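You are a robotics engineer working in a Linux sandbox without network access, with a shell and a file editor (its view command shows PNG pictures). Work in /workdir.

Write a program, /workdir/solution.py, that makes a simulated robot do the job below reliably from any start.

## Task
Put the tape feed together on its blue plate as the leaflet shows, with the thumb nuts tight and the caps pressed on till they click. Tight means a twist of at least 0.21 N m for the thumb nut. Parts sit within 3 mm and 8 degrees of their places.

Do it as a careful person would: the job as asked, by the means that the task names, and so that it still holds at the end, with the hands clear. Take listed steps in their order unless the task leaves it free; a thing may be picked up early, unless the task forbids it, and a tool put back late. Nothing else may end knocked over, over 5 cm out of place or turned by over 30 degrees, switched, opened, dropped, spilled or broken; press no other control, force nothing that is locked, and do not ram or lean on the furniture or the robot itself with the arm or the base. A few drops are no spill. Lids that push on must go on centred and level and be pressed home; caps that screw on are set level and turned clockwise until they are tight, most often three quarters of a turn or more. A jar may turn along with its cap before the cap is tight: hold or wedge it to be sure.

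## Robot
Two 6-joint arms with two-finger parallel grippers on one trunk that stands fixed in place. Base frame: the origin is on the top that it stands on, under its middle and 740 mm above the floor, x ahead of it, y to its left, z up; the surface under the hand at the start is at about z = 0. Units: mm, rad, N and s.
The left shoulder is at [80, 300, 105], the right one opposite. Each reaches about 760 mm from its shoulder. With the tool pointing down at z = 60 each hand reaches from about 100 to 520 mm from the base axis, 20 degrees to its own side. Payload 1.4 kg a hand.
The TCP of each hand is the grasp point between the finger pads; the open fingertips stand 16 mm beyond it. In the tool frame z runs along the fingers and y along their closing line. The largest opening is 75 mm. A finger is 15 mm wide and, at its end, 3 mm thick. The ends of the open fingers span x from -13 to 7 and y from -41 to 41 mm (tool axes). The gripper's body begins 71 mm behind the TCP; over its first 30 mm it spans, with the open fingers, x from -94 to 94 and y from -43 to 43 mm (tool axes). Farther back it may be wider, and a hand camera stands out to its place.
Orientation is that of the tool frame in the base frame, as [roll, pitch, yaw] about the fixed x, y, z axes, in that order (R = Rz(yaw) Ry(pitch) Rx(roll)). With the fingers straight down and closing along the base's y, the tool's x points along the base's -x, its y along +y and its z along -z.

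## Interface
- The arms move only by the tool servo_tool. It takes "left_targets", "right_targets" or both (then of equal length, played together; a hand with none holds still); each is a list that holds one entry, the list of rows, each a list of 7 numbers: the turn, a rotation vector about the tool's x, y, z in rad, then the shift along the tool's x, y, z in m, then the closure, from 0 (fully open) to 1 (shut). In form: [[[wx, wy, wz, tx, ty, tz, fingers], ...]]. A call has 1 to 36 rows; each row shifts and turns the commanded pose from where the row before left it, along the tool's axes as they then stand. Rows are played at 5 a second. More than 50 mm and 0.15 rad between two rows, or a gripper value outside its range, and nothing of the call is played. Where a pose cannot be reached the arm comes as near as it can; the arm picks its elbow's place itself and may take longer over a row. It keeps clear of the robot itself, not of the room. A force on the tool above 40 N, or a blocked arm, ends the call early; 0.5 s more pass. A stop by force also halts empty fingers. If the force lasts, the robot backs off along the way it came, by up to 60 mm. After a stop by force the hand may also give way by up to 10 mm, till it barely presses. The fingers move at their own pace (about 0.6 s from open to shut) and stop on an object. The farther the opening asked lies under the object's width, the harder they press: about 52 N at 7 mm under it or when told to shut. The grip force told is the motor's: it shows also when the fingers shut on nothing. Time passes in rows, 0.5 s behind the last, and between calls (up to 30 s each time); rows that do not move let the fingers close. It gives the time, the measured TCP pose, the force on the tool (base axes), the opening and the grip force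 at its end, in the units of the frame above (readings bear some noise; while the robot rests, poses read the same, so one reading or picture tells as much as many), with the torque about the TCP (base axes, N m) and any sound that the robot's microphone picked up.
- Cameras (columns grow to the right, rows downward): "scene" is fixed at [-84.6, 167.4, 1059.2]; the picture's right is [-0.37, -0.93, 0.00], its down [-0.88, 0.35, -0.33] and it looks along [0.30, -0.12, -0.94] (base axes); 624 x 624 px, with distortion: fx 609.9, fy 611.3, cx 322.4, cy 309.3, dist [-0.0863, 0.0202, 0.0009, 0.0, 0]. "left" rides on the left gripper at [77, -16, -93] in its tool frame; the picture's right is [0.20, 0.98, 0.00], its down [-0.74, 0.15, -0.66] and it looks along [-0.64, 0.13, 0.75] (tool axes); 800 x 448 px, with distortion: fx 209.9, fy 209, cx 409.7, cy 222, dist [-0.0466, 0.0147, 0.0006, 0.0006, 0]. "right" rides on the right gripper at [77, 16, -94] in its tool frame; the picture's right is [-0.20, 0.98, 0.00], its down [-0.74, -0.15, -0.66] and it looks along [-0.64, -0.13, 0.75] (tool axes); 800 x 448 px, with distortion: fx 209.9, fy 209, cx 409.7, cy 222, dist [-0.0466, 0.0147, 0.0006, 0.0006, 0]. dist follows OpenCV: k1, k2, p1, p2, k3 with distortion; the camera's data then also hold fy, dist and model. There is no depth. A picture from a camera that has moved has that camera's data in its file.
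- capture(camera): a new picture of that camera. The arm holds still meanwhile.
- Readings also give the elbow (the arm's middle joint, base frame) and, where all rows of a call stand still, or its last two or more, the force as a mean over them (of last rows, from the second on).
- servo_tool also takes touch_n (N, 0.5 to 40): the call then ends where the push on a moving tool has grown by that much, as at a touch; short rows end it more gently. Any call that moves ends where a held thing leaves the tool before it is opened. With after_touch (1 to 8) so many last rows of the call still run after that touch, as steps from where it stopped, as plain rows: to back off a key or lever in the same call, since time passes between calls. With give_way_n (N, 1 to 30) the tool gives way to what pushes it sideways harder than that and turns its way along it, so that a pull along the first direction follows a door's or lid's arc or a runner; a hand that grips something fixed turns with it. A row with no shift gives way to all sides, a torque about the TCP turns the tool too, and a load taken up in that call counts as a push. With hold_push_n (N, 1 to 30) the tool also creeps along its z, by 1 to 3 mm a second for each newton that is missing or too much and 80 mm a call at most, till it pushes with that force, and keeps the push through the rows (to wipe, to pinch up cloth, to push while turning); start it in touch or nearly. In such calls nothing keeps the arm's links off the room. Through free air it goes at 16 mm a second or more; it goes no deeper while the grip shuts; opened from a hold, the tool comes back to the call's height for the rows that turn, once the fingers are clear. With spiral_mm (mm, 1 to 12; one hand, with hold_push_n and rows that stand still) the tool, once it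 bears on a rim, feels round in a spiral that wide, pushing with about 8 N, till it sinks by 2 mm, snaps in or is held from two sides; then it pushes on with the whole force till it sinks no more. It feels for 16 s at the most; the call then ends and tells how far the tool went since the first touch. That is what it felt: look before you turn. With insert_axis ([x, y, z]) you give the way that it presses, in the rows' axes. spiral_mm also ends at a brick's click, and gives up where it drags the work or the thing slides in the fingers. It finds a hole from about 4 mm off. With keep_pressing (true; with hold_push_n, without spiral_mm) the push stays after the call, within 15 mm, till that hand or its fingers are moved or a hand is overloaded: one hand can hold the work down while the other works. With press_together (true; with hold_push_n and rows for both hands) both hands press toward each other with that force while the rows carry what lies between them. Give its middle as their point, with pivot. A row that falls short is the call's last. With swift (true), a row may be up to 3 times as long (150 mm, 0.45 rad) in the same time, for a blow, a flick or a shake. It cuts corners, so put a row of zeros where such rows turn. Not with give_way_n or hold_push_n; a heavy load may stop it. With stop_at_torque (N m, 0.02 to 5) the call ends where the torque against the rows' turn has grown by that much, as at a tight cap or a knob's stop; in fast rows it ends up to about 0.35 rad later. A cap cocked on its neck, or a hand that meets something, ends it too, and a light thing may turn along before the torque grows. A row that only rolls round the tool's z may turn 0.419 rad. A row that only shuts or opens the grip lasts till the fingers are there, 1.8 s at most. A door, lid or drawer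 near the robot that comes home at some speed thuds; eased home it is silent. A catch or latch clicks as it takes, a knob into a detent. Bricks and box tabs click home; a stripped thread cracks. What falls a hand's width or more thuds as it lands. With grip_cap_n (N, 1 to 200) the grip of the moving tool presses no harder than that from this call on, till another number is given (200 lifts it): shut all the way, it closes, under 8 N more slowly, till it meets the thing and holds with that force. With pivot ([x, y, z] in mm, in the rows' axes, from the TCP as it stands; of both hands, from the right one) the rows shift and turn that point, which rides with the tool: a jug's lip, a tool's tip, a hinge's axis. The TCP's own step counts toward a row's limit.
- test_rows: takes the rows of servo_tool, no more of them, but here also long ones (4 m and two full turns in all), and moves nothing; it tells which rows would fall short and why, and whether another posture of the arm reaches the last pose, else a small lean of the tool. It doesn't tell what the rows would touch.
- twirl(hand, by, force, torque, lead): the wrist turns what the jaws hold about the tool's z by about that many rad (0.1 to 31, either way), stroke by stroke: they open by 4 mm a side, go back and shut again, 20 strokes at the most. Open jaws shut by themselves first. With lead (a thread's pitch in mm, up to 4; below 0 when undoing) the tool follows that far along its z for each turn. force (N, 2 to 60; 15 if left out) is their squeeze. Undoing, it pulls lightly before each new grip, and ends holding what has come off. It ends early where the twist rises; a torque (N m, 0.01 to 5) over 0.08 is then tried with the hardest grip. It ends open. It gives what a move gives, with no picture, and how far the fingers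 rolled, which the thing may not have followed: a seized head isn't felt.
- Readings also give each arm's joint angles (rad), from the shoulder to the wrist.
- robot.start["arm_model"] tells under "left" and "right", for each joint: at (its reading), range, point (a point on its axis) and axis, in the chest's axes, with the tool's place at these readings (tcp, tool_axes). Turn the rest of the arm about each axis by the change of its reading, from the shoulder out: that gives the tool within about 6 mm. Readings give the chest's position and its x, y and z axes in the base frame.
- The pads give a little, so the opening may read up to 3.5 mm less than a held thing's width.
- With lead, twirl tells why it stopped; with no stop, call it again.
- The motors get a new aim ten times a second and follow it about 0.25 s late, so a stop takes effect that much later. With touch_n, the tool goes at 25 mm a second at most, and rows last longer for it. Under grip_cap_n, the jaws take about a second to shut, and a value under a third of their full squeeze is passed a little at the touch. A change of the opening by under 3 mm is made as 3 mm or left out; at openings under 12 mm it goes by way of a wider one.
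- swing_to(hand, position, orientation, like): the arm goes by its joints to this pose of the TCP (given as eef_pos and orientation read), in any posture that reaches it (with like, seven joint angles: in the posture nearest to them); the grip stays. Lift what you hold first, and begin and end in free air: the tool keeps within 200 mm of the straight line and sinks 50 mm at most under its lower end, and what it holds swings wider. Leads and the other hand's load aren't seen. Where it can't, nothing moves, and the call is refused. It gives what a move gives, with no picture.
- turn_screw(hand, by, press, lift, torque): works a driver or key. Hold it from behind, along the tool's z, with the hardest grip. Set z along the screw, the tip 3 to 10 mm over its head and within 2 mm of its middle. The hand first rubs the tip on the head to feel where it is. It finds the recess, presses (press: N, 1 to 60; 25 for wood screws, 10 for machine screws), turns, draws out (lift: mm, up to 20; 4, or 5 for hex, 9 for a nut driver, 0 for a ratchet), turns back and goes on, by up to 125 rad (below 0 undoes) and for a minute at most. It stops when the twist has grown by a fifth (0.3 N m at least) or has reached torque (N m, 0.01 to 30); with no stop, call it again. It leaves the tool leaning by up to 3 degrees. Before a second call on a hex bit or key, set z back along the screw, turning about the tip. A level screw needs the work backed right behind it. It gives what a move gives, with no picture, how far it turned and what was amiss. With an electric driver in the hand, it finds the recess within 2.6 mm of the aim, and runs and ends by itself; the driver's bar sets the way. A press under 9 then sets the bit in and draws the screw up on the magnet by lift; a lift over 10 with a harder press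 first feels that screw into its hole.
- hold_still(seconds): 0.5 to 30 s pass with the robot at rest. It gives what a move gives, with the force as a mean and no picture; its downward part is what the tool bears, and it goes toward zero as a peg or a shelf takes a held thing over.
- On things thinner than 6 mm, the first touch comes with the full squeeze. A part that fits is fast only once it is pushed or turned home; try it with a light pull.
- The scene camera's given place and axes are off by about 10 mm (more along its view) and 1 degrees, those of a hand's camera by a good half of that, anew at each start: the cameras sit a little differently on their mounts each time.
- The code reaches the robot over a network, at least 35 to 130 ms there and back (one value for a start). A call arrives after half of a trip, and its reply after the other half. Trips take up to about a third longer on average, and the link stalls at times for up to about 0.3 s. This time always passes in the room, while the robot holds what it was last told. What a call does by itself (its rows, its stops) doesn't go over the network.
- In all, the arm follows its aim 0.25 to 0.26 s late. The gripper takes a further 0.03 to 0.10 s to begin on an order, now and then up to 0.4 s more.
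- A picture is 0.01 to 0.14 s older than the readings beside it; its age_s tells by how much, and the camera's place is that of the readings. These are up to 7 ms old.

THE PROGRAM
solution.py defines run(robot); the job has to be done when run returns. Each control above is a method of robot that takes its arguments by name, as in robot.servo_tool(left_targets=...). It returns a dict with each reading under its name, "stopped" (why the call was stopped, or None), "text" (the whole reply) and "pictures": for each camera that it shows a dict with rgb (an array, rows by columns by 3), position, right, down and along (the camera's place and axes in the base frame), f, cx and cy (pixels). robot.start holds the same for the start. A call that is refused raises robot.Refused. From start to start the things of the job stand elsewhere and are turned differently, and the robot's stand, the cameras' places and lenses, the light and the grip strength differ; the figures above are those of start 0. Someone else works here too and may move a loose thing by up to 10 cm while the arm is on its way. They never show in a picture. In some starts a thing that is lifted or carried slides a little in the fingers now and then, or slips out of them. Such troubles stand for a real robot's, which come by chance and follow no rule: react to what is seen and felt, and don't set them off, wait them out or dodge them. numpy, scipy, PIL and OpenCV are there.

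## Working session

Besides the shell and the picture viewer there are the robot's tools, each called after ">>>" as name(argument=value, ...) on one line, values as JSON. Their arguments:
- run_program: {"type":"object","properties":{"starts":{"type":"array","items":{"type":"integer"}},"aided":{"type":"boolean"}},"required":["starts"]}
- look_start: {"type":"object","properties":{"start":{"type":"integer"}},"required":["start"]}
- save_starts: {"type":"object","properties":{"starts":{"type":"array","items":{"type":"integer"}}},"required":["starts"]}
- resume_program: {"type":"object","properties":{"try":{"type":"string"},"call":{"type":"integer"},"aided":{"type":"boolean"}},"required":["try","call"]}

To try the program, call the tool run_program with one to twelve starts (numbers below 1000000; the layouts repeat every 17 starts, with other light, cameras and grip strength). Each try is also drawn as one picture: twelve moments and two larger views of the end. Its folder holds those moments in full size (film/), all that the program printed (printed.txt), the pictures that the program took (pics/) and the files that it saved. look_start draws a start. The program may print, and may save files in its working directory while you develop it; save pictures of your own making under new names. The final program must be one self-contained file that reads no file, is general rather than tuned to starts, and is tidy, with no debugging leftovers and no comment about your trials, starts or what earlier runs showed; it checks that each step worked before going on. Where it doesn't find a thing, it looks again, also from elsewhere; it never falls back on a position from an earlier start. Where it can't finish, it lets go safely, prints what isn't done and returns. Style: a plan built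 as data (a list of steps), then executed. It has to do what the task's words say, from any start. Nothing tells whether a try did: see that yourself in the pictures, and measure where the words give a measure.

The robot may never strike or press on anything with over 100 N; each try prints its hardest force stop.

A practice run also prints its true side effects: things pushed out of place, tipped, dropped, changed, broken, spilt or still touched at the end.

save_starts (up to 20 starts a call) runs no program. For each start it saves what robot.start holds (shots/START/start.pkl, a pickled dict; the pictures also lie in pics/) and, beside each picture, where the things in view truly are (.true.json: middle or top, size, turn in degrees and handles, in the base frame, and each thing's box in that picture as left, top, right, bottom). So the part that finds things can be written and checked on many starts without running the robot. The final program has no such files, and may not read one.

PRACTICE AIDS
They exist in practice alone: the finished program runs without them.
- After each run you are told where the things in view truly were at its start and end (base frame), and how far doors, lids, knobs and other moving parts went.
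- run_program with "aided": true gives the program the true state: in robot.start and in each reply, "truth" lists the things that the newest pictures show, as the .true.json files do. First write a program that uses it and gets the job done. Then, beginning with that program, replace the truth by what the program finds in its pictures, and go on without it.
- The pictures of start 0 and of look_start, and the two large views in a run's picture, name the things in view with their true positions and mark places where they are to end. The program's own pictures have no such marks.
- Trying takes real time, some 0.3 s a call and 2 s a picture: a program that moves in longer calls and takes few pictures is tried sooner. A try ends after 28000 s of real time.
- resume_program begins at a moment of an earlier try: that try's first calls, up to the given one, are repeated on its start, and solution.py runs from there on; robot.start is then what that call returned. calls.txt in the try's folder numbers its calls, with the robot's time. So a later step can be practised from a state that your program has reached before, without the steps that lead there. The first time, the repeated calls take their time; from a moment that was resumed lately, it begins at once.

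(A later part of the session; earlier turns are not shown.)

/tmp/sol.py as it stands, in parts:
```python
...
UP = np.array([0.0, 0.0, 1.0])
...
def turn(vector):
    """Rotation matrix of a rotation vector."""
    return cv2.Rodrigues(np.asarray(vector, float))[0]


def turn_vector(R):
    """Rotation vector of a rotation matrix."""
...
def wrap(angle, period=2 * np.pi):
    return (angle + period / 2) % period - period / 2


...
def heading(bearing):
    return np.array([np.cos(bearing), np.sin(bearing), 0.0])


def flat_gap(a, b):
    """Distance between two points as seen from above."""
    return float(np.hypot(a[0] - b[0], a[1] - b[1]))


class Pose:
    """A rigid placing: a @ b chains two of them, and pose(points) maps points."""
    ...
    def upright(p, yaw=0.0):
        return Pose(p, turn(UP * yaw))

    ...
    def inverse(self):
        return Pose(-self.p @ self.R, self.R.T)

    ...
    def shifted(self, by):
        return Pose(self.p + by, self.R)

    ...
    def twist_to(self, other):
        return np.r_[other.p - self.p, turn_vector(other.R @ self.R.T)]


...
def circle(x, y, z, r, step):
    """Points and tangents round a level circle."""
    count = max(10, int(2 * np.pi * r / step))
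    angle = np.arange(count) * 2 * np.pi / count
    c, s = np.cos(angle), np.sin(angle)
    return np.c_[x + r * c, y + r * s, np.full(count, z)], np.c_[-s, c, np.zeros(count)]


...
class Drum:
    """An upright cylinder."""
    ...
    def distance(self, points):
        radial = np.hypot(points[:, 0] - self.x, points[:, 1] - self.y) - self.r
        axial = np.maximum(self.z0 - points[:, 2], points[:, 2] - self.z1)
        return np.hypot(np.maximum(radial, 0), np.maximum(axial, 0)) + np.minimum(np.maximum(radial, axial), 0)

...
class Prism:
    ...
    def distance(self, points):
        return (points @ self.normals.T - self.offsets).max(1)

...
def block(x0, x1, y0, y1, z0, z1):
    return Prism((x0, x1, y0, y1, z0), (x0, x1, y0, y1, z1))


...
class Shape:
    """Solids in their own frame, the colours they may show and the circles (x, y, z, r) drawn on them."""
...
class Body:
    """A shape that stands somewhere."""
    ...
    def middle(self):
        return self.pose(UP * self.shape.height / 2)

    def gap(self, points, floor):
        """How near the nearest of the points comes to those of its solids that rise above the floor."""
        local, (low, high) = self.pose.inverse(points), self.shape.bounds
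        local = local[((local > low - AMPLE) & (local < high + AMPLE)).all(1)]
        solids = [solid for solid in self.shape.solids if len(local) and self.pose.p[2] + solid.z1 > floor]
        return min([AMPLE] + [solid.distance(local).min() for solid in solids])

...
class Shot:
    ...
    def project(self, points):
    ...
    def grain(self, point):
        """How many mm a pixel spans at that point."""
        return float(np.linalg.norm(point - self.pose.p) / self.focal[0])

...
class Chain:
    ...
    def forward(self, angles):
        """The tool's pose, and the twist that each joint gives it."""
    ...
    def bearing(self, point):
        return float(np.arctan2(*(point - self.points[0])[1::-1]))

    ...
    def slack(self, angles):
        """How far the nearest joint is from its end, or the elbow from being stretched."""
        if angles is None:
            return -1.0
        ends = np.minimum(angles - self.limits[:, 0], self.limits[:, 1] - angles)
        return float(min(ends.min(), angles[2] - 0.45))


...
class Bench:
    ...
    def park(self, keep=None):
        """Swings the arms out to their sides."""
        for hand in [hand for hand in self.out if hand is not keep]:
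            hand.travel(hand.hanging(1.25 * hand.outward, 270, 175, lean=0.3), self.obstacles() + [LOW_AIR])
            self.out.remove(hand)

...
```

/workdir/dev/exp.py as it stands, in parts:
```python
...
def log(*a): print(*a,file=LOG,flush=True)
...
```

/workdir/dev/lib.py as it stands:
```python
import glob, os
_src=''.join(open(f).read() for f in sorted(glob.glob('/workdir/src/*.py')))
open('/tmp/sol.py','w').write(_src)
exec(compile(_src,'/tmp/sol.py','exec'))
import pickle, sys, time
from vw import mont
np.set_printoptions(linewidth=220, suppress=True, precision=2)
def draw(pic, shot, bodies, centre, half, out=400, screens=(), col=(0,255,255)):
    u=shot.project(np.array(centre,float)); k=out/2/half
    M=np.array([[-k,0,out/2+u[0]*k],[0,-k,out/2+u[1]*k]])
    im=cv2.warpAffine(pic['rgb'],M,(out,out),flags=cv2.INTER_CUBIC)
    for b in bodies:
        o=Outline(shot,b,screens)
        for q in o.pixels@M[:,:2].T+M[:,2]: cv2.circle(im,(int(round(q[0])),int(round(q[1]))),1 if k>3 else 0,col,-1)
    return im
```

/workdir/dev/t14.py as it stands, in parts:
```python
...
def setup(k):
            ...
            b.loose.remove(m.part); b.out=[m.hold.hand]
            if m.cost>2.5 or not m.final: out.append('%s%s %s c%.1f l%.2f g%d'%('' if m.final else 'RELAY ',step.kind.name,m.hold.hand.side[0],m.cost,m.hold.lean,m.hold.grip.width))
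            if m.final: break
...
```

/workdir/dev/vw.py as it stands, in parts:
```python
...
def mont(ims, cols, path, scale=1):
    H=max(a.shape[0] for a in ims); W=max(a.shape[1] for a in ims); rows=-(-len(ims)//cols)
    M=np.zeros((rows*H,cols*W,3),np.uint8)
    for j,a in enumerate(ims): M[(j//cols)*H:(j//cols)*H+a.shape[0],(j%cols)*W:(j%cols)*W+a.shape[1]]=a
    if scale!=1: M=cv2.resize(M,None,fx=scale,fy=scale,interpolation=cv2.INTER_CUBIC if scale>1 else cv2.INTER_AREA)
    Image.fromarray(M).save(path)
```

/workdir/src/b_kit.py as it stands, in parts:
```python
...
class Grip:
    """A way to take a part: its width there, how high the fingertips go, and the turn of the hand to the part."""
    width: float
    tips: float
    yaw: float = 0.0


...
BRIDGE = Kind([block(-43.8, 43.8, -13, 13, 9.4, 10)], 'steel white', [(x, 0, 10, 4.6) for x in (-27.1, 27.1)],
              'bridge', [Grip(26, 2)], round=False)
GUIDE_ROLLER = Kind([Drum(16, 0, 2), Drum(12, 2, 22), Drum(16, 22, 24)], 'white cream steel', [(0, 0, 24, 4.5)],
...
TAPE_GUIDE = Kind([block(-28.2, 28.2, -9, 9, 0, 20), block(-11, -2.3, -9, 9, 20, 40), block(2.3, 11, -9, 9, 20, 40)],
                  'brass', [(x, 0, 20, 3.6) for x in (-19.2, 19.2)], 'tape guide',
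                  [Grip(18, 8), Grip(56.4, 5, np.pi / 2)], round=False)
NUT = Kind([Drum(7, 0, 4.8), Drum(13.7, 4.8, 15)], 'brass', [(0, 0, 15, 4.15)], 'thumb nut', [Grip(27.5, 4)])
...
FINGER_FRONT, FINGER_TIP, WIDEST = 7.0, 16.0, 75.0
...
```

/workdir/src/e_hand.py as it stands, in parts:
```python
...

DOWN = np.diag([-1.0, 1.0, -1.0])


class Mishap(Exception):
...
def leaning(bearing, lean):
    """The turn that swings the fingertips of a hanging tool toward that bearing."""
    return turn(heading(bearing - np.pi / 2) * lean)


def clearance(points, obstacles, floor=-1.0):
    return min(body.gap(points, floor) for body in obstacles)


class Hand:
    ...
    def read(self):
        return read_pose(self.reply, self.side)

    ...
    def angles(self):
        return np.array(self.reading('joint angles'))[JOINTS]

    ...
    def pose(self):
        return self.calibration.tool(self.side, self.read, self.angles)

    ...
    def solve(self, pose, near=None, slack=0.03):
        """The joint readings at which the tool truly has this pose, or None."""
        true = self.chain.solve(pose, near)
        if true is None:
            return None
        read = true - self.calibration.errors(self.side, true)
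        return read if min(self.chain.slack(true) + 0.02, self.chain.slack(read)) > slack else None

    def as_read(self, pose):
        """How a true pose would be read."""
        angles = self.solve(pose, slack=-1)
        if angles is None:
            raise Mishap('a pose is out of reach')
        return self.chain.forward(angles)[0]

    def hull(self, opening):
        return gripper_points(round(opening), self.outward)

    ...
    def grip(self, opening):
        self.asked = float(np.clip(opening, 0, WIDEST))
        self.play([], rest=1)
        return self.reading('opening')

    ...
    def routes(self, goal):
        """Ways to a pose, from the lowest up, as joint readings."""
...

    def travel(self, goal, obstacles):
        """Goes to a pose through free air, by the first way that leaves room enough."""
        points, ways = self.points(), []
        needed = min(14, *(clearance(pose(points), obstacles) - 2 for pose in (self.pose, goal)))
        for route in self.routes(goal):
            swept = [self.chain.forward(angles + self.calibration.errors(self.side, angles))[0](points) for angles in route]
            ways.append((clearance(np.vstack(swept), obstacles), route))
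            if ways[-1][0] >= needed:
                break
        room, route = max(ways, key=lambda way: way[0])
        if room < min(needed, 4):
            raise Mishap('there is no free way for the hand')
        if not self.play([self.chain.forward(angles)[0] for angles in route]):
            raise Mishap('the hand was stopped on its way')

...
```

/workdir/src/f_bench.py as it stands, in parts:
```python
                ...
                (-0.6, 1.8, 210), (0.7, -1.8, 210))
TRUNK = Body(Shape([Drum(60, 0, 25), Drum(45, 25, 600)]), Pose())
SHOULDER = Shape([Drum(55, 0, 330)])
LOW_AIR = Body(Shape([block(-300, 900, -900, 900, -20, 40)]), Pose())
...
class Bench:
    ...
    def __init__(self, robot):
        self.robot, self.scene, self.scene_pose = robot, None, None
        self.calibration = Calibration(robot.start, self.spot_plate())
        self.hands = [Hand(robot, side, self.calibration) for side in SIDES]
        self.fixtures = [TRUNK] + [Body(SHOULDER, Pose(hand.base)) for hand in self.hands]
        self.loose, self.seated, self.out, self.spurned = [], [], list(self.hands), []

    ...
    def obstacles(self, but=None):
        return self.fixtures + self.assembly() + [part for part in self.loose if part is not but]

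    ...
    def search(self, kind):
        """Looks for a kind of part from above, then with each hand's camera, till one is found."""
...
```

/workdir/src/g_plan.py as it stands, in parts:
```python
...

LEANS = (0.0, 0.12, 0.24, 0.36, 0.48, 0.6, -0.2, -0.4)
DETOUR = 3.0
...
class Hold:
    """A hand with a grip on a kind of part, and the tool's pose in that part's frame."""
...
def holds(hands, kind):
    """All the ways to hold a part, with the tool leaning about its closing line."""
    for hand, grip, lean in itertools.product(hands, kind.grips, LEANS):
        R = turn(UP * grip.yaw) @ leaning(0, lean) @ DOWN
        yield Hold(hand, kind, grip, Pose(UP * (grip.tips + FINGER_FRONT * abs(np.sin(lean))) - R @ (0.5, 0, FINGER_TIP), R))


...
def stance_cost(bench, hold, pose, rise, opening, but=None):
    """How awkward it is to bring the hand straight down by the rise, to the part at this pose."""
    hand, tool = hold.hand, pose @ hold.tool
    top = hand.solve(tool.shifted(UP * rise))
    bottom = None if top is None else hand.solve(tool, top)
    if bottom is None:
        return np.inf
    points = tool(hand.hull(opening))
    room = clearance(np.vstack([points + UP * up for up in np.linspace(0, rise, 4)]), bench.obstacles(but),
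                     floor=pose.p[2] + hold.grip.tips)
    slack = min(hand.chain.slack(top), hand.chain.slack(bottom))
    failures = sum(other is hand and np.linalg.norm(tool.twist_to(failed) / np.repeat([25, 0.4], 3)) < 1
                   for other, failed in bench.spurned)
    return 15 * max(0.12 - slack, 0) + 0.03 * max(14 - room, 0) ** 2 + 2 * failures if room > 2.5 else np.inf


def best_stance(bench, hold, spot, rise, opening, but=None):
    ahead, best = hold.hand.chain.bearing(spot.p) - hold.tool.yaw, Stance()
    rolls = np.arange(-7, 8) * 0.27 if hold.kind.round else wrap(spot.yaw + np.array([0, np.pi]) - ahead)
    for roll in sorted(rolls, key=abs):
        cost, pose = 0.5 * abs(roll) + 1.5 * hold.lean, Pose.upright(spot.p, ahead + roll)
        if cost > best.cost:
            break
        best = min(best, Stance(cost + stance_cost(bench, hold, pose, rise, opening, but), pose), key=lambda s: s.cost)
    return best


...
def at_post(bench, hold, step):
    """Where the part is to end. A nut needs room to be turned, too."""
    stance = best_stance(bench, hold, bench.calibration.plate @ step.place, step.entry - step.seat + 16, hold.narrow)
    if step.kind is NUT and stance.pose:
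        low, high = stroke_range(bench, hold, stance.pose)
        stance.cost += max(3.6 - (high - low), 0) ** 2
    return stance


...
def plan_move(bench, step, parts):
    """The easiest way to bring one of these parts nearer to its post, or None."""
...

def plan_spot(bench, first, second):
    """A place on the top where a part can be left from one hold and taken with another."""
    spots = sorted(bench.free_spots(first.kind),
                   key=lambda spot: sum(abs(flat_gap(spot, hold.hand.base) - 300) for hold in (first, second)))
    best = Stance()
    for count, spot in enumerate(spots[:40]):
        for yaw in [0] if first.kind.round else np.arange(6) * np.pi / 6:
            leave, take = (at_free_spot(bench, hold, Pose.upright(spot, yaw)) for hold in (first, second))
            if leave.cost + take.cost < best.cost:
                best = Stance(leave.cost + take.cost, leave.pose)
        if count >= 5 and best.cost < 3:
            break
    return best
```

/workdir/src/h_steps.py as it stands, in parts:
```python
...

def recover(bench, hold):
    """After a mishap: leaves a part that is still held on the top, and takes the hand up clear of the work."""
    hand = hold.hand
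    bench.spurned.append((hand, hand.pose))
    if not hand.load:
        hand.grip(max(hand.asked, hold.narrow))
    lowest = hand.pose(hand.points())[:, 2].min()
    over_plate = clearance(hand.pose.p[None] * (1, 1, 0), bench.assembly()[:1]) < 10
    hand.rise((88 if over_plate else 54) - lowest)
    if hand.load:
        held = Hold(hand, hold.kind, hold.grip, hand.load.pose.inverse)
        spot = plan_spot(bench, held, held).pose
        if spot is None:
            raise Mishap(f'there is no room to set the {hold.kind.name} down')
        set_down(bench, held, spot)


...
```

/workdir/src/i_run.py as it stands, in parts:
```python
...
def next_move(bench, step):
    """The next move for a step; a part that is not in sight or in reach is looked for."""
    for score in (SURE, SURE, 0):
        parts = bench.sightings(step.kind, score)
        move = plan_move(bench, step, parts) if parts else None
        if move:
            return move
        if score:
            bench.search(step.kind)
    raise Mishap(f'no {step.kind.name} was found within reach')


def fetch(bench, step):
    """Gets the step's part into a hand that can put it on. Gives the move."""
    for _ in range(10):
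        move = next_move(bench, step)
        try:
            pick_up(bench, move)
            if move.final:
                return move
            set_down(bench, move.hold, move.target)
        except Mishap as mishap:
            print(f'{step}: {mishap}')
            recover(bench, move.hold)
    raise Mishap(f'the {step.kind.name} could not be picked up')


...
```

>>> run_program(starts=[0], aided=true)

```text
start 0: the program ran to its end; ended at 5 s after 43 calls; force stops 0; side effects: none; picture: runs/014_start0/film.png
truly, at the start (base frame, mm): brake washer middle [114.0, 108.0, 4.0], turned 109.0 degrees; reel platter middle [285.0, 305.0, 12.0], turned 174.0 degrees; small tape reel middle [453.0, 189.0, 10.0], turned 50.0 degrees; keeper disc middle [464.0, 294.0, 8.0], turned -148.0 degrees; roller bush middle [260.0, -160.0, 5.0], turned 135.0 degrees; roller bush middle [111.0, 37.0, 5.0], turned -130.0 degrees; drive roller middle [477.0, -39.0, 11.0], turned -42.0 degrees; pinch roller middle [417.0, -405.0, 11.0], turned -48.0 degrees; roller bridge middle [239.0, -259.0, 5.0], turned -94.0 degrees; guide roller middle [214.0, 27.0, 12.0], turned 155.0 degrees; guide roller middle [425.0, -146.0, 12.0], turned 112.0 degrees; tape guide middle [495.0, -343.0, 20.0], turned -175.0 degrees; thumb nut middle [340.0, -162.0, 8.0], turned 16.0 degrees; thumb nut middle [479.0, -277.0, 8.0], turned -10.0 degrees; thumb nut middle [191.0, -109.0, 8.0], turned 74.0 degrees; post cap middle [215.0, -201.0, 8.0], turned -176.0 degrees
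truly, at the end (base frame, mm): brake washer middle [114.0, 108.0, 4.0], turned 109.0 degrees; reel platter middle [285.0, 305.0, 12.0], turned 174.0 degrees; small tape reel middle [453.0, 189.0, 10.0], turned 50.0 degrees; keeper disc middle [464.0, 294.0, 8.0], turned -148.0 degrees; roller bush middle [260.0, -160.0, 5.0], turned 135.0 degrees; roller bush middle [111.0, 37.0, 5.0], turned -130.0 degrees; drive roller middle [477.0, -39.0, 11.0], turned -42.0 degrees; pinch roller middle [417.0, -405.0, 11.0], turned -48.0 degrees; roller bridge middle [239.0, -259.0, 5.0], turned -94.0 degrees; guide roller middle [214.0, 27.0, 12.0], turned 155.0 degrees; guide roller middle [425.0, -146.0, 12.0], turned 112.0 degrees; tape guide middle [495.0, -343.0, 20.0], turned -175.0 degrees; thumb nut middle [340.0, -162.0, 8.0], turned 16.0 degrees; thumb nut middle [479.0, -277.0, 8.0], turned -10.0 degrees; thumb nut middle [191.0, -109.0, 8.0], turned 74.0 degrees; post cap middle [215.0, -201.0, 8.0], turned -176.0 degrees
```

```bash
cd /workdir; cut -c1-230 runs/014_start0/log.txt
```

```text
80 0 0 rad [77, 0, 0] [-0.6  2.6  1.1] left hand would fall short: row 2, 3 (row 2: the arm would meet the robot's body; short by 59.0 mm and 0.0 rad; no clear posture reaches the last pose from here)
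80 0 -0.2 rad [74, 2, 2] [-0.3  2.6  1.1] left hand would fall short: row 2, 3 (row 2: the arm would meet the robot's body; short by 29.0 mm and 0.0 rad; no clear posture reaches the last pose from here; it does with the tool turn
80 0 -0.4 rad [72, 23, 23] [-0.   2.5  1.1] left hand would fall short: row 2, 3 (row 2: the arm would meet the robot's body; short by 13.0 mm and 0.0 rad; no clear posture reaches the last pose from here; it does with the tool tu
80 0.55 0 rad [61, 41, 41] [-0.6  2.7  1.1] left hand would fall short: row 2, 3 (row 2: the arm would meet the robot's body; short by 9.0 mm and 0.0 rad; no clear posture reaches the last pose from here; it does with the tool tur
80 0.55 -0.2 rad [59, 42, 41] [-0.3  2.6  1.1] left hand would fall short: row 2, 3 (row 2: the arm would meet the robot's body; short by 3.0 mm and 0.0 rad; no clear posture reaches the last pose from here; it does with the tool 
80 0.55 -0.4 rad [57, 43, 43] [-0.1  2.5  1.1] every row is in reach
80 1.1 0 rad [39, 27, 27] [-0.6  2.7  1.1] left hand would fall short: row 2, 3 (row 2: the arm would meet the robot's body; short by 31.0 mm and 0.0 rad; no clear posture reaches the last pose from here; it does with the tool tur
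80 1.1 -0.2 rad [45, 39, 42] [-0.4  2.6  1.1] left hand would fall short: row 2, 3 (row 2: the arm would meet the robot's body; short by 23.0 mm and 0.0 rad; no clear posture reaches the last pose from here; it does with the tool 
80 1.1 -0.4 rad [48, 49, 57] [-0.2  2.6  1.1] left hand would fall short: row 2, 3 (row 2: the arm would meet the robot's body; short by 18.0 mm and 0.0 rad; no clear posture reaches the last pose from here; it does with the tool 
80 1.6 0 rad [35, 28, 33] [-0.7  2.7  1.2] left hand would fall short: row 2, 3 (row 2: the arm would meet the robot's body; short by 31.0 mm and 0.0 rad; no clear posture reaches the last pose from here)
80 1.6 -0.2 rad [35, 27, 27] [-0.6  2.7  1.1] left hand would fall short: row 2, 3 (row 2: the arm would meet the robot's body; short by 30.0 mm and 0.0 rad; no clear posture reaches the last pose from here)
80 1.6 -0.4 rad [35, 29, 32] [-0.3  2.7  1.1] left hand would fall short: row 2, 3 (row 2: the arm would meet the robot's body; short by 28.0 mm and 0.0 rad; no clear posture reaches the last pose from here; it does with the tool 
80 -0.55 0 rad [61, 10, 10] [-0.6  2.7  1.1] left hand would fall short: row 2, 3 (row 2: the arm would meet the robot's body; short by 51.0 mm and 0.0 rad; no clear posture reaches the last pose from here; it does with the tool t
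80 -0.55 -0.2 rad [59, 11, 10] [-0.3  2.6  1.1] left hand would fall short: row 2, 3 (row 2: the arm would meet the robot's body; short by 32.0 mm and 0.0 rad; no clear posture reaches the last pose from here; it does with the too
80 -0.55 -0.4 rad [57, 15, 15] [-0.1  2.5  1.1] left hand would fall short: row 2, 3 (row 2: the arm would meet the robot's body; short by 19.0 mm and 0.0 rad; no clear posture reaches the last pose from here; it does with the too
80 -1.1 0 rad [39, 27, 27] [-0.6  2.7  1.1] left hand would fall short: row 2, 3 (row 2: the arm would meet the robot's body; short by 29.0 mm and 0.0 rad; no clear posture reaches the last pose from here; it does with the tool tu
80 -1.1 -0.2 rad [45, 39, 39] [-0.4  2.6  1.1] left hand would fall short: row 2, 3 (row 2: the arm would meet the robot's body; short by 22.0 mm and 0.0 rad; no clear posture reaches the last pose from here; it does with the tool
80 -1.1 -0.4 rad [48, 39, 39] [-0.2  2.6  1.1] left hand would fall short: row 2, 3 (row 2: the arm would meet the robot's body; short by 16.0 mm and 0.0 rad; no clear posture reaches the last pose from here; it does with the tool
80 -1.6 0 rad [35, 28, 33] [-0.7  2.7  1.2] left hand would fall short: row 2, 3 (row 2: the arm would meet the robot's body; short by 30.0 mm and 0.0 rad; no clear posture reaches the last pose from here)
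80 -1.6 -0.2 rad [35, 27, 27] [-0.6  2.7  1.1] left hand would fall short: row 2, 3 (row 2: the arm would meet the robot's body; short by 28.0 mm and 0.0 rad; no clear posture reaches the last pose from here)
80 -1.6 -0.4 rad [35, 29, 32] [-0.3  2.7  1.1] left hand would fall short: row 2, 3 (row 2: the arm would meet the robot's body; short by 28.0 mm and 0.0 rad; no clear posture reaches the last pose from here; it does with the tool
115 0 0 rad [111, 19, 19] [-0.4  2.6  1. ] left hand would fall short: row 2, 3 (row 2: the arm would meet the robot's body; short by 23.0 mm and 0.0 rad; no clear posture reaches the last pose from here; it does with the tool tur
115 0 -0.2 rad [108, 37, 37] [-0.1  2.4  1. ] left hand would fall short: row 3 (row 3: the arm would meet the robot's body; short by 44.0 mm and 0.0 rad; no clear posture reaches the last pose from here; it does with the tool tur
115 0 -0.4 rad [105, 58, 58] [0.1 2.3 1.1] left hand would fall short: row 3 (row 3: the arm would meet the robot's body; short by 5.0 mm and 0.0 rad; no clear posture reaches the last pose from here; it does with the tool turned 
115 0.55 0 rad [92, 60, 60] [-0.4  2.6  1. ] every row is in reach
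115 0.55 -0.2 rad [93, 63, 63] [-0.2  2.5  1. ] every row is in reach
115 0.55 -0.4 rad [91, 73, 73] [0.  2.4 1.1] every row is in reach
115 1.1 0 rad [73, 62, 62] [-0.5  2.6  1. ] every row is in reach
115 1.1 -0.2 rad [78, 71, 73] [-0.3  2.5  1. ] every row is in reach
115 1.1 -0.4 rad [83, 82, 86] [-0.1  2.5  1.1] every row is in reach
115 1.6 0 rad [70, 63, 65] [-0.6  2.6  1.1] left hand would fall short: row 3 (row 3: the arm would meet the robot's body; short by 43.0 mm and 0.0 rad; no clear posture reaches the last pose from here; it does with the tool turne
115 1.6 -0.2 rad [69, 62, 62] [-0.4  2.6  1. ] left hand would fall short: row 3 (row 3: the arm would meet the robot's body; short by 39.0 mm and 0.0 rad; no clear posture reaches the last pose from here; it does with the tool tu
115 1.6 -0.4 rad [68, 63, 64] [-0.2  2.6  1. ] every row is in reach
115 -0.55 0 rad [92, 28, 28] [-0.4  2.6  1. ] left hand would fall short: row 2, 3 (row 2: the arm would meet the robot's body; short by 17.0 mm and 0.0 rad; no clear posture reaches the last pose from here; it does with the tool 
115 -0.55 -0.2 rad [93, 34, 34] [-0.2  2.5  1. ] left hand would fall short: row 3 (row 3: the arm would meet the robot's body; short by 46.0 mm and 0.0 rad; no clear posture reaches the last pose from here; it does with the tool 
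115 -0.55 -0.4 rad [91, 50, 50] [0.  2.4 1.1] left hand would fall short: row 3 (row 3: the arm would meet the robot's body; short by 17.0 mm and 0.0 rad; no clear posture reaches the last pose from here; it does with the tool tur
115 -1.1 0 rad [73, 62, 62] [-0.5  2.6  1. ] left hand would fall short: row 3 (row 3: the arm would meet the robot's body; short by 23.0 mm and 0.0 rad; another posture of the arm reaches the last pose)
115 -1.1 -0.2 rad [78, 70, 70] [-0.3  2.5  1. ] every row is in reach
115 -1.1 -0.4 rad [83, 70, 70] [-0.1  2.5  1.1] every row is in reach
115 -1.6 0 rad [70, 63, 65] [-0.6  2.6  1.1] left hand would fall short: row 3 (row 3: the arm would meet the robot's body; short by 39.0 mm and 0.0 rad; no clear posture reaches the last pose from here; it does with the tool turn
115 -1.6 -0.2 rad [69, 62, 62] [-0.4  2.6  1. ] left hand would fall short: row 3 (row 3: the arm would meet the robot's body; short by 33.0 mm and 0.0 rad; another posture of the arm reaches the last pose)
115 -1.6 -0.4 rad [68, 63, 64] [-0.2  2.6  1. ] every row is in reach
```

```bash
cd /workdir; python - <<'E'
p='src/f_bench.py'; s=open(p).read()
s=s.replace("SHOULDER = Shape([Drum(55, 0, 330)])","PEDESTAL = Shape([Drum(36, 0, 220)])").replace("Body(SHOULDER, Pose(hand.base))","Body(PEDESTAL, Pose(hand.base))")
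open(p,'w').write(s)
p='src/e_hand.py'; s=open(p).read()
s=s.replace("DOWN = np.diag([-1.0, 1.0, -1.0])\n","DOWN = np.diag([-1.0, 1.0, -1.0])\nSHOULDER = Shape([block(-35, 60, -35, 35, 60, 220)])\n")
s=s.replace('''    def hull(self, opening):''','''    def shoulder(self, angles):
        return Body(SHOULDER, Pose.upright(self.base, angles[0] * self.chain.axes[0, 2]))

    def hull(self, opening):''')
open(p,'w').write(s)
p='src/g_plan.py'; s=open(p).read()
s=s.replace('''    room = clearance(np.vstack([points + UP * up for up in np.linspace(0, rise, 4)]), bench.obstacles(but),
                     floor''','''    room = clearance(np.vstack([points + UP * up for up in np.linspace(0, rise, 4)]),
                     bench.obstacles(but) + [hand.shoulder(bottom)], floor''')
s=s.replace("-0.2, -0.4)","-0.2, -0.4, -0.55)")
open(p,'w').write(s)
p='src/h_steps.py'; s=open(p).read()
s=s.replace('''def recover(bench, hold):
    """After a mishap: leaves a part that is still held on the top, and takes the hand up clear of the work."""
    hand = hold.hand
    bench.spurned.append((hand, hand.pose))''','''def recover(bench, hold, pose):
    """After a mishap with a part at that pose: takes the hand up clear, and sets down what it still holds."""
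    hand = hold.hand
    bench.spurned.append((hand, pose @ hold.tool))''')
open(p,'w').write(s)
p='src/i_run.py'; s=open(p).read()
s=s.replace("recover(bench, move.hold)","recover(bench, move.hold, move.source)").replace("recover(bench, hold)","recover(bench, hold, pose)")
open(p,'w').write(s)
E
sed -i "s/out.append('%s%s %s c%.1f l%.2f g%d'%('' if m.final else 'RELAY ',step.kind.name,m.hold.hand.side\[0\],m.cost,m.hold.lean,m.hold.grip.width))/out.append('%s%s%s %s c%.1f l%.2f g%d'%('' if m.final else 'RELAY ',step.kind.name,m.part.pose.p[:2].round().astype(int).tolist(),m.hold.hand.side[0],m.cost,m.hold.lean,m.hold.grip.width))/" dev/t14.py
export OMP_NUM_THREADS=1; (python dev/t14.py 0 1 2 3 4 5 6 7 8 > /tmp/a.txt 2>&1 & python dev/t14.py 9 10 11 12 13 14 15 16 > /tmp/b.txt 2>&1; wait); cat /tmp/a.txt /tmp/b.txt | sed 's/yaw.*\] \([0-9]* [0-9]*s\)/\1/'
```

```text
0 17 19s 
1 17 18s 
2 18 20s tape guide[164, -244] r c3.9 l0.00 g18
3 17 19s 
4 17 19s thumb nut[49, 74] l c3.1 l0.60 g27
5 17 19s bridge[533, -270] r c3.1 l0.12 g26; tape guide[102, -4] r c3.5 l0.20 g56
6 16 17s pinch roller[639, -310] r c2.6 l0.60 g51; unseen cap[]
7 17 18s 
8 17 19s 
9 17 19s tape guide[455, -139] r c2.6 l0.36 g56
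10 17 19s NOPLAN tape guide[[637.0, -195.0]]
11 17 22s RELAY tape guide[602, -351] r c7.1 l0.40 g18
12 17 20s bridge[423, 25] l c3.8 l0.12 g26; tape guide[250, -401] r c2.8 l0.36 g56; NOPLAN thumb nut[[140.0, 306.0]]
13 17 19s tape guide[226, -275] r c2.7 l0.36 g56
14 17 20s unseen cap[]
15 18 19s tape guide[116, -46] r c2.6 l0.36 g56
16 16 18s bush[456, -116] r c3.5 l0.12 g24; unseen tape guide[]
```

```bash
cd /workdir; cat > dev/t16.py <<'E'
import sys; sys.path.insert(0,'dev')
from t14 import *
def why(k,kind,xy,side):
    b=setup(k); print(); part=min(b.loose,key=lambda p:flat_gap(p.pose.p,xy)); h=b.hands[side]
    for hold in holds([h],kind):
        ahead=h.chain.bearing(part.pose.p)-hold.tool.yaw
        rolls=np.arange(-3,5)*0.27 if kind.round else wrap(part.pose.yaw+np.array([0,np.pi])-ahead)
        o=[]
        for roll in rolls:
            tool=Pose.upright(part.pose.p,ahead+roll)@hold.tool
            a=[h.solve(tool.shifted(UP*u),slack=-2) for u in (0,hold.hover)]
            if a[0] is None: continue
            pts=np.vstack([tool(h.hull(hold.wide))+UP*u for u in np.linspace(0,hold.hover,4)])
            obs=b.obstacles(part)+[h.shoulder(a[0])]; g=[x.gap(pts,hold.grip.tips) for x in obs]
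            if abs(roll)<2.2: o.append('r%.1f s%.2f,%.2f g%.0f(%d)'%(roll,h.chain.slack(a[0]),h.chain.slack(a[1]),min(g),np.argmin(g)-(len(g) if np.argmin(g)>len(g)-2 else 0)))
        print(hold.grip.width,'%.2f'%hold.lean,' '.join(o) if kind.round is False else ' '.join(x.split()[0]+x.split()[2] for x in o))
why(10,TAPE_GUIDE,(637,-195),1); why(11,TAPE_GUIDE,(602,-351),1); why(12,NUT,(140,306),0)
ims=[]
for k in (2,0,9):
    b=setup(k); sc=b.scene; rgb=b.robot.start['pictures']['scene']['rgb']; c=np.array([0,0,60.])
    u=sc.project(c); kk=225/(110/sc.grain(c)); M=np.array([[kk,0,225-u[0]*kk],[0,kk,225-u[1]*kk]])
    im=cv2.warpAffine(rgb,M,(450,450),flags=cv2.INTER_CUBIC); im=(255*(im/255.)**0.55).astype(np.uint8)
    P=np.vstack([circle(0,0,z,r,5)[0] for z,r in ((0,50),(40,50),(95,35),(200,22))])
    for q in sc.project(P)@M[:,:2].T+M[:,2]: cv2.circle(im,(int(q[0]),int(q[1])),1,(255,0,0),-1)
    ims.append(im)
mont(ims,3,'v/a.png')
E
python dev/t16.py | cut -c1-150
```

```text
10 yaw -0.00 [364.  26.   0.] leaflet [ 188. -185.  388.  170.] 17 
18 0.00 
18 0.12 
18 0.24 
18 0.36 
18 0.48 r-0.3 s-0.06,-1.00 g-13(3)
18 0.60 r-0.3 s0.49,0.28 g-13(3)
18 0.20 
18 0.40 
18 0.55 
56.4 0.00 
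56.4 0.12 
56.4 0.24 
56.4 0.36 
56.4 0.48 
56.4 0.60 
56.4 0.20 
56.4 0.40 
56.4 0.55 
11 yaw -0.00 [364. -80.   0.] leaflet [ 176. -200.  376.  236.] 17 
18 0.00 
18 0.12 
18 0.24 
18 0.36 
18 0.48 
18 0.60 r1.1 s0.20,-1.00 g20(0)
18 0.20 r-2.0 s0.09,-1.00 g8(3)
18 0.40 r-2.0 s0.20,0.15 g20(0)
18 0.55 r-2.0 s0.23,0.23 g11(11)
56.4 0.00 
56.4 0.12 
56.4 0.24 
56.4 0.36 r-0.5 s0.18,-1.00 g-7(3)
56.4 0.48 r-0.5 s0.55,0.34 g-8(3)
56.4 0.60 r-0.5 s0.80,0.65 g-9(3)
56.4 0.20 
56.4 0.40 
56.4 0.55 
12 yaw -0.00 [314.  21.   0.] leaflet [ 170. -191.  370.  245.] 17 
27.5 0.00 r-0.8g-20(-1) r-0.5g-27(-1) r-0.3g-32(-1) r0.0g-36(1) r0.3g-16(-1) r0.5g-9(-1) r0.8g-20(-1) r1.1g-31(-1)
27.5 0.12 r-0.8g-25(-1) r-0.5g-24(1) r-0.3g-31(-1) r0.0g-35(1) r0.3g-15(1) r0.5g-19(-1) r0.8g-25(-1) r1.1g-32(-1)
27.5 0.24 r-0.8g-33(-1) r-0.5g-24(-1) r-0.3g-31(-1) r0.0g-29(1) r0.3g-19(-1) r0.5g-24(-1) r0.8g-33(-1) r1.1g-32(-1)
27.5 0.36 r-0.8g-35(-1) r-0.5g-31(-1) r-0.3g-32(-1) r0.0g-35(-1) r0.3g-27(-1) r0.5g-31(-1) r0.8g-35(-1) r1.1g-34(-1)
27.5 0.48 r-0.8g-34(-1) r-0.5g-35(-1) r-0.3g-34(-1) r0.0g-35(-1) r0.3g-34(-1) r0.5g-35(-1) r0.8g-34(-1) r1.1g-35(-1)
27.5 0.60 r-0.8g-34(-1) r-0.5g-30(-1) r-0.3g-32(-1) r0.0g-35(-1) r0.3g-32(-1) r0.5g-30(-1) r0.8g-34(-1) r1.1g-34(-1)
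27.5 0.20 r-0.8g-18(-1) r-0.5g-33(-1) r-0.3g-33(-1) r0.0g-35(-1) r0.3g-19(-1) r0.5g-4(-1) r0.8g-5(-1) r1.1g-16(-1)
27.5 0.40 r-0.8g-21(-1) r-0.5g-32(-1) r-0.3g-32(-1) r0.0g-30(-1) r0.3g-18(-1) r0.5g-5(-1) r0.8g-3(-1) r1.1g-9(-1)
27.5 0.55 r-0.8g-19(-1) r-0.5g-20(-1) r-0.3g-14(-1) r0.0g-10(-1) r0.3g-11(-1) r0.5g-4(-1) r0.8g-2(-1) r1.1g-9(-1)
2 yaw -0.00 [361.03 -70.75   0.  ] leaflet [ 182. -158.  382.   92.] 18 0 yaw -0.00 [364.  15.   0.] leaflet [ 185. -215.  385.  224.] 17 9 yaw -0.00 
```

View /workdir/v/a.png

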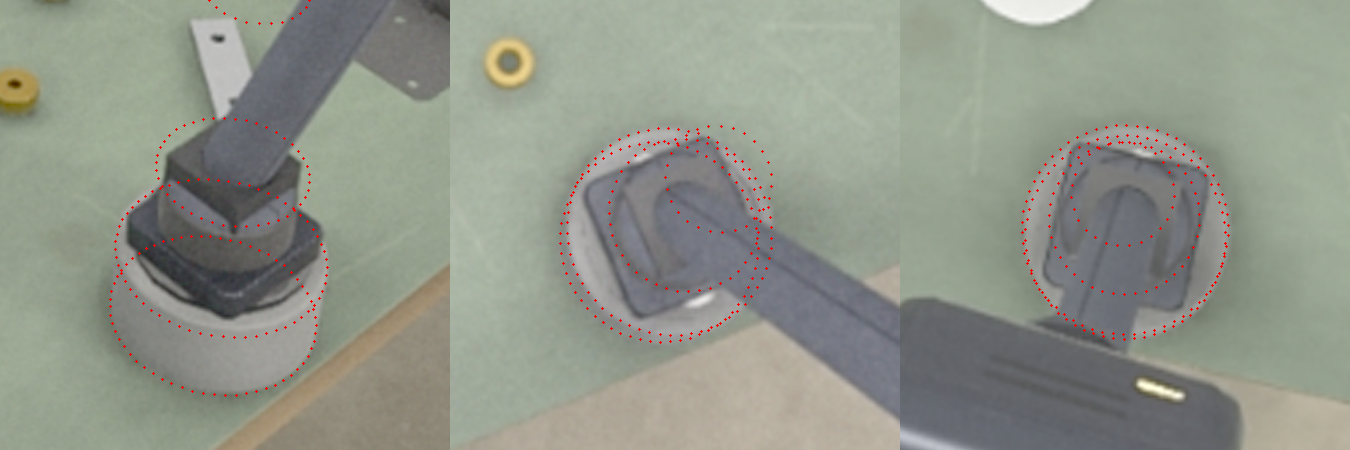

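```bash
cd /workdir; python - <<'E'
p='src/f_bench.py'; s=open(p).read()
s=s.replace("Shape([Drum(60, 0, 25), Drum(45, 25, 600)])","Shape([Drum(53, 0, 58), Drum(39, 58, 110), Drum(25, 110, 400)])").replace("Drum(36, 0, 220)","Drum(35, 0, 140), Drum(25, 140, 220)")
open(p,'w').write(s)
p='src/e_hand.py'; s=open(p).read()
s=s.replace("Shape([block(-35, 60, -35, 35, 60, 220)])","Shape([block(-35, 56, -33, 33, 68, 125), block(-35, 42, -22, 22, 125, 220)])")
open(p,'w').write(s)
E
cat > dev/t17.py <<'E'
import sys,re; sys.path.insert(0,'dev')
from t14 import *
b=setup(0); h=b.hands[0]; o=[]
for l in open('runs/014_start0/log.txt'):
    r,roll,lean=map(float,l.split()[:3]); m=re.search(r'row (\d): .*short by ([\d.]+)',l)
    T=Pose.upright(h.base+[r,0,0],roll)@Pose(UP*20,leaning(0,lean)@DOWN); a=h.solve(T)
    g=[min(x.gap(T(h.hull(52))+UP*u,0) for x in (h.shoulder(a),b.fixtures[1])) for u in (0,50)]
    o.append('%d %.1f %.1f: %.0f %.0f %s'%(r,roll,lean,*g,'OK' if not m else m[1]+'/'+m[2]))
print('\n'+' | '.join(o))
for k,xy,grip,lean in ((10,(637,-195),0,0.6),(10,(637,-195),0,0.75),(10,(637,-195),0,0.9),(11,(602,-351),1,0.48)):
    b=setup(k); part=min(b.loose,key=lambda p:flat_gap(p.pose.p,xy)); h=b.hands[1]; g=TAPE_GUIDE.grips[grip]
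    R=turn(UP*g.yaw)@leaning(0,lean)@DOWN; T=Pose(UP*(g.tips+7*np.sin(lean))-R@(0.5,0,16),R)
    yaw=part.pose.yaw+np.pi*round((h.chain.bearing(part.pose.p)-g.yaw-part.pose.yaw)/np.pi); tool=Pose.upright(part.pose.p,yaw)@T
    L=b.fixtures[3]; P=h.hull(min(75,g.width+24)); d=L.shape.solids[0].distance(L.pose.inverse(tool(P)))
    i=d.argsort()[:3]; print('\n',lean,P[i].round().tolist(),tool(P[i]).round().tolist(),d[i], L.pose(L.shape.solids[0].corners[0,0]))
E
python dev/t17.py
```

```text
0 yaw -0.00 [364.  15.   0.] leaflet [ 185. -215.  385.  224.] 17 
80 0.0 0.0: -34 -24 2/59.0 | 80 0.0 -0.2: -22 -23 2/29.0 | 80 0.0 -0.4: -11 -18 2/13.0 | 80 0.6 0.0: -6 -1 2/9.0 | 80 0.6 -0.2: 2 5 2/3.0 | 80 0.6 -0.4: -2 4 OK | 80 1.1 0.0: -22 -16 2/31.0 | 80 1.1 -0.2: -17 -10 2/23.0 | 80 1.1 -0.4: -4 -10 2/18.0 | 80 1.6 0.0: -22 -18 2/31.0 | 80 1.6 -0.2: -21 -18 2/30.0 | 80 1.6 -0.4: -20 -17 2/28.0 | 80 -0.6 0.0: -25 -15 2/51.0 | 80 -0.6 -0.2: -24 -18 2/32.0 | 80 -0.6 -0.4: -17 -17 2/19.0 | 80 -1.1 0.0: -22 -16 2/29.0 | 80 -1.1 -0.2: -17 -10 2/22.0 | 80 -1.1 -0.4: -4 -10 2/16.0 | 80 -1.6 0.0: -22 -18 2/30.0 | 80 -1.6 -0.2: -21 -18 2/28.0 | 80 -1.6 -0.4: -20 -17 2/28.0 | 115 0.0 0.0: -23 -22 2/23.0 | 115 0.0 -0.2: -6 -5 3/44.0 | 115 0.0 -0.4: 8 17 3/5.0 | 115 0.6 0.0: 10 20 OK | 115 0.6 -0.2: 11 20 OK | 115 0.6 -0.4: 13 20 OK | 115 1.1 0.0: 6 12 OK | 115 1.1 -0.2: 15 17 OK | 115 1.1 -0.4: 20 17 OK | 115 1.6 0.0: 1 3 3/43.0 | 115 1.6 -0.2: 0 2 3/39.0 | 115 1.6 -0.4: 0 1 OK | 115 -0.6 0.0: -16 -3 2/17.0 | 115 -0.6 -0.2: -9 -4 3/46.0 | 115 -0.6 -0.4: 5 6 3/17.0 | 115 -1.1 0.0: 6 12 3/23.0 | 115 -1.1 -0.2: 15 17 OK | 115 -1.1 -0.4: 13 17 OK | 115 -1.6 0.0: 1 3 3/39.0 | 115 -1.6 -0.2: 0 2 3/33.0 | 115 -1.6 -0.4: 0 1 OK
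10 yaw -0.00 [364.  26.   0.] leaflet [ 188. -185.  388.  170.] 17 
 0.6 [[-13.0, 46.0, -58.0], [-20.0, 46.0, -58.0], [-40.0, 47.0, -70.0]] [[611.0, -146.0, 81.0], [617.0, -147.0, 84.0], [627.0, -147.0, 106.0]] [-13.05 -12.48 -12.32] [ 552. -159.    0.]
10 yaw -0.00 [364.  26.   0.] leaflet [ 188. -185.  388.  170.] 17 
 0.75 [[-33.0, 46.0, -58.0], [-40.0, 46.0, -58.0], [0.0, 44.0, -48.0]] [[616.0, -146.0, 90.0], [621.0, -147.0, 94.0], [598.0, -147.0, 60.0]] [-12.56 -12.06 -11.91] [ 552. -159.    0.]
10 yaw -0.00 [364.  26.   0.] leaflet [ 188. -185.  388.  170.] 17 
 0.9 [[-13.0, 44.0, -48.0], [-66.0, 46.0, -58.0], [-20.0, 44.0, -48.0]] [[600.0, -147.0, 64.0], [625.0, -147.0, 112.0], [604.0, -148.0, 69.0]] [-11.71 -11.57 -11.27] [ 552. -159.    0.]
11 yaw -0.00 [364. -80.   0.] leaflet [ 176. -200.  376.  236.] 17 
 0.48 [[16.0, 64.0, -70.0], [2.0, 64.0, -70.0], [7.0, 63.0, -58.0]] [[590.0, -269.0, 77.0], [601.0, -275.0, 84.0], [601.0, -277.0, 71.0]] [-7.73 -4.6  -3.25] [ 540. -280.    0.]
```

```bash
cd /workdir; python - <<'E'
p='src/b_kit.py'; s=open(p).read()
s=s.replace('''    """A way to take a part: its width there, how high the fingertips go, and the turn of the hand to the part."""
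    width: float
    tips: float
    yaw: float = 0.0
''','''    """A way to take a part: its width there, the fingertips' height, the hand's turn and how far short of the middle."""
    width: float
    tips: float
    yaw: float = 0.0
    back: float = 0.0
''')
s=s.replace("'bridge', [Grip(26, 2)]","'bridge', [Grip(26, 2), Grip(26, 2, back=20)]")
s=s.replace("[Grip(18, 8), Grip(56.4, 5, np.pi / 2)]","[Grip(18, 8), Grip(18, 6, back=20), Grip(56.4, 5, np.pi / 2)]")
open(p,'w').write(s)
p='src/g_plan.py'; s=open(p).read()
s=s.replace("0.48, 0.6, -0.2","0.48, 0.6, 0.7, -0.2")
s=s.replace('''        yield Hold(hand, kind, grip, Pose(UP * (grip.tips + FINGER_FRONT * abs(np.sin(lean))) - R @ (0.5, 0, FINGER_TIP), R))
''','''        tips = UP * (grip.tips + FINGER_FRONT * abs(np.sin(lean))) - grip.back * heading(grip.yaw)
        yield Hold(hand, kind, grip, Pose(tips - R @ (0.5, 0, FINGER_TIP), R))
''')
a=s.index("    points = tool(hand.hull(opening))"); b=s.index("def best_stance")
s=s[:a]+'''    swept = np.vstack([tool(hand.hull(opening)) + UP * up for up in np.linspace(0, rise, 4)])
    room = min(clearance(swept, bench.obstacles(but), floor=pose.p[2] + hold.grip.tips),
               hand.shoulder(bottom).gap(swept, 0) + 7)
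    slack = min(hand.chain.slack(top), hand.chain.slack(bottom))
    grudge = sum(cost for other, failed, cost in bench.spurned
                 if other is hand and np.linalg.norm(tool.twist_to(failed) / np.repeat([20, 0.15], 3)) < 1)
    return 15 * max(0.12 - slack, 0) + 0.03 * max(14 - room, 0) ** 2 + grudge if room > 2.5 else np.inf


'''+s[b:]
s=s.replace("0.5 * abs(roll) + 1.5 * hold.lean, Pose","0.5 * abs(roll) + 1.5 * hold.lean + 0.04 * hold.grip.back, Pose")
s=s.replace("stance.cost += max(3.6 - (high - low), 0) ** 2","stance.cost += max(3.6 - (high - low), 0) ** 2 + 15 * max(hold.lean - 0.24, 0)")
open(p,'w').write(s)
p='src/h_steps.py'; s=open(p).read()
s=s.replace("bench.spurned.append((hand, pose @ hold.tool))","bench.spurned.append((hand, pose @ hold.tool, 2.0))")
open(p,'w').write(s)
p='src/e_hand.py'; s=open(p).read()
s=s.replace('''    def travel(self, goal, obstacles):''','''    def keeps_clear(self, goal, then):
        """Whether the robot tells that it can go to a pose and on to a second one without meeting itself."""
        route = next(self.routes(goal))[::-3][::-1]
        poses = [self.command, *(self.chain.forward(angles)[0] for angles in route), self.as_read(then)]
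        steps = [a.inverse @ b for a, b in zip(poses, poses[1:])]
        rows = np.array([[*turn_vector(step.R), *(step.p / 1000), 1 - self.asked / WIDEST] for step in steps])
        return 'fall short' not in self.robot.test_rows(**{self.side + '_targets': [rows.tolist()]})['text']

    def travel(self, goal, obstacles):''')
open(p,'w').write(s)
p='src/g_plan.py'; s=open(p).read()
s=s.replace('''def plan_spot(bench''','''def allowed_move(bench, step, parts):
    """The easiest move with which the arm keeps clear of the robot itself, or None."""
    for _ in range(20):
        move = plan_move(bench, step, parts)
        if move is None:
            break
        hand, tool = move.hold.hand, move.source @ move.hold.tool
        bench.park(keep=hand)
        hand.asked = move.hold.wide
        if hand.keeps_clear(tool.shifted(UP * move.hold.hover), tool):
            return move
        bench.spurned.append((hand, tool, np.inf))
    return None


def plan_spot(bench''')
open(p,'w').write(s)
p='src/i_run.py'; s=open(p).read()
s=s.replace("move = plan_move(bench, step, parts) if parts","move = allowed_move(bench, step, parts) if parts")
open(p,'w').write(s)
E
export OMP_NUM_THREADS=1; (python dev/t14.py 2 4 5 6 9 > /tmp/a.txt 2>&1 & python dev/t14.py 10 11 12 13 16 > /tmp/b.txt 2>&1; wait); cat /tmp/a.txt /tmp/b.txt | sed 's/yaw.*\] \([0-9]* [0-9]*s\)/\1/'
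```

```text
2 18 22s 
4 17 22s RELAY thumb nut[116, 221] l c3.4 l0.00 g27
5 17 19s bridge[533, -270] r c3.1 l0.12 g26; tape guide[102, -4] r c3.2 l0.60 g56
6 16 18s pinch roller[639, -310] r c2.6 l0.60 g51; unseen cap[]; thumb nut[258, 186] r c2.9 l0.36 g27
9 17 21s tape guide[455, -139] r c2.6 l0.36 g56
10 17 20s NOPLAN tape guide[[637.0, -195.0]]
11 17 23s RELAY tape guide[602, -351] r c7.1 l0.40 g18
12 17 22s bridge[423, 25] l c3.8 l0.12 g26; tape guide[250, -401] r c2.8 l0.36 g56; RELAY thumb nut[140, 306] l c5.5 l0.55 g27
13 17 20s tape guide[226, -275] r c2.7 l0.36 g56; thumb nut[512, 75] l c4.0 l0.36 g27
16 16 21s bush[456, -116] r c3.5 l0.12 g24; unseen tape guide[]
```

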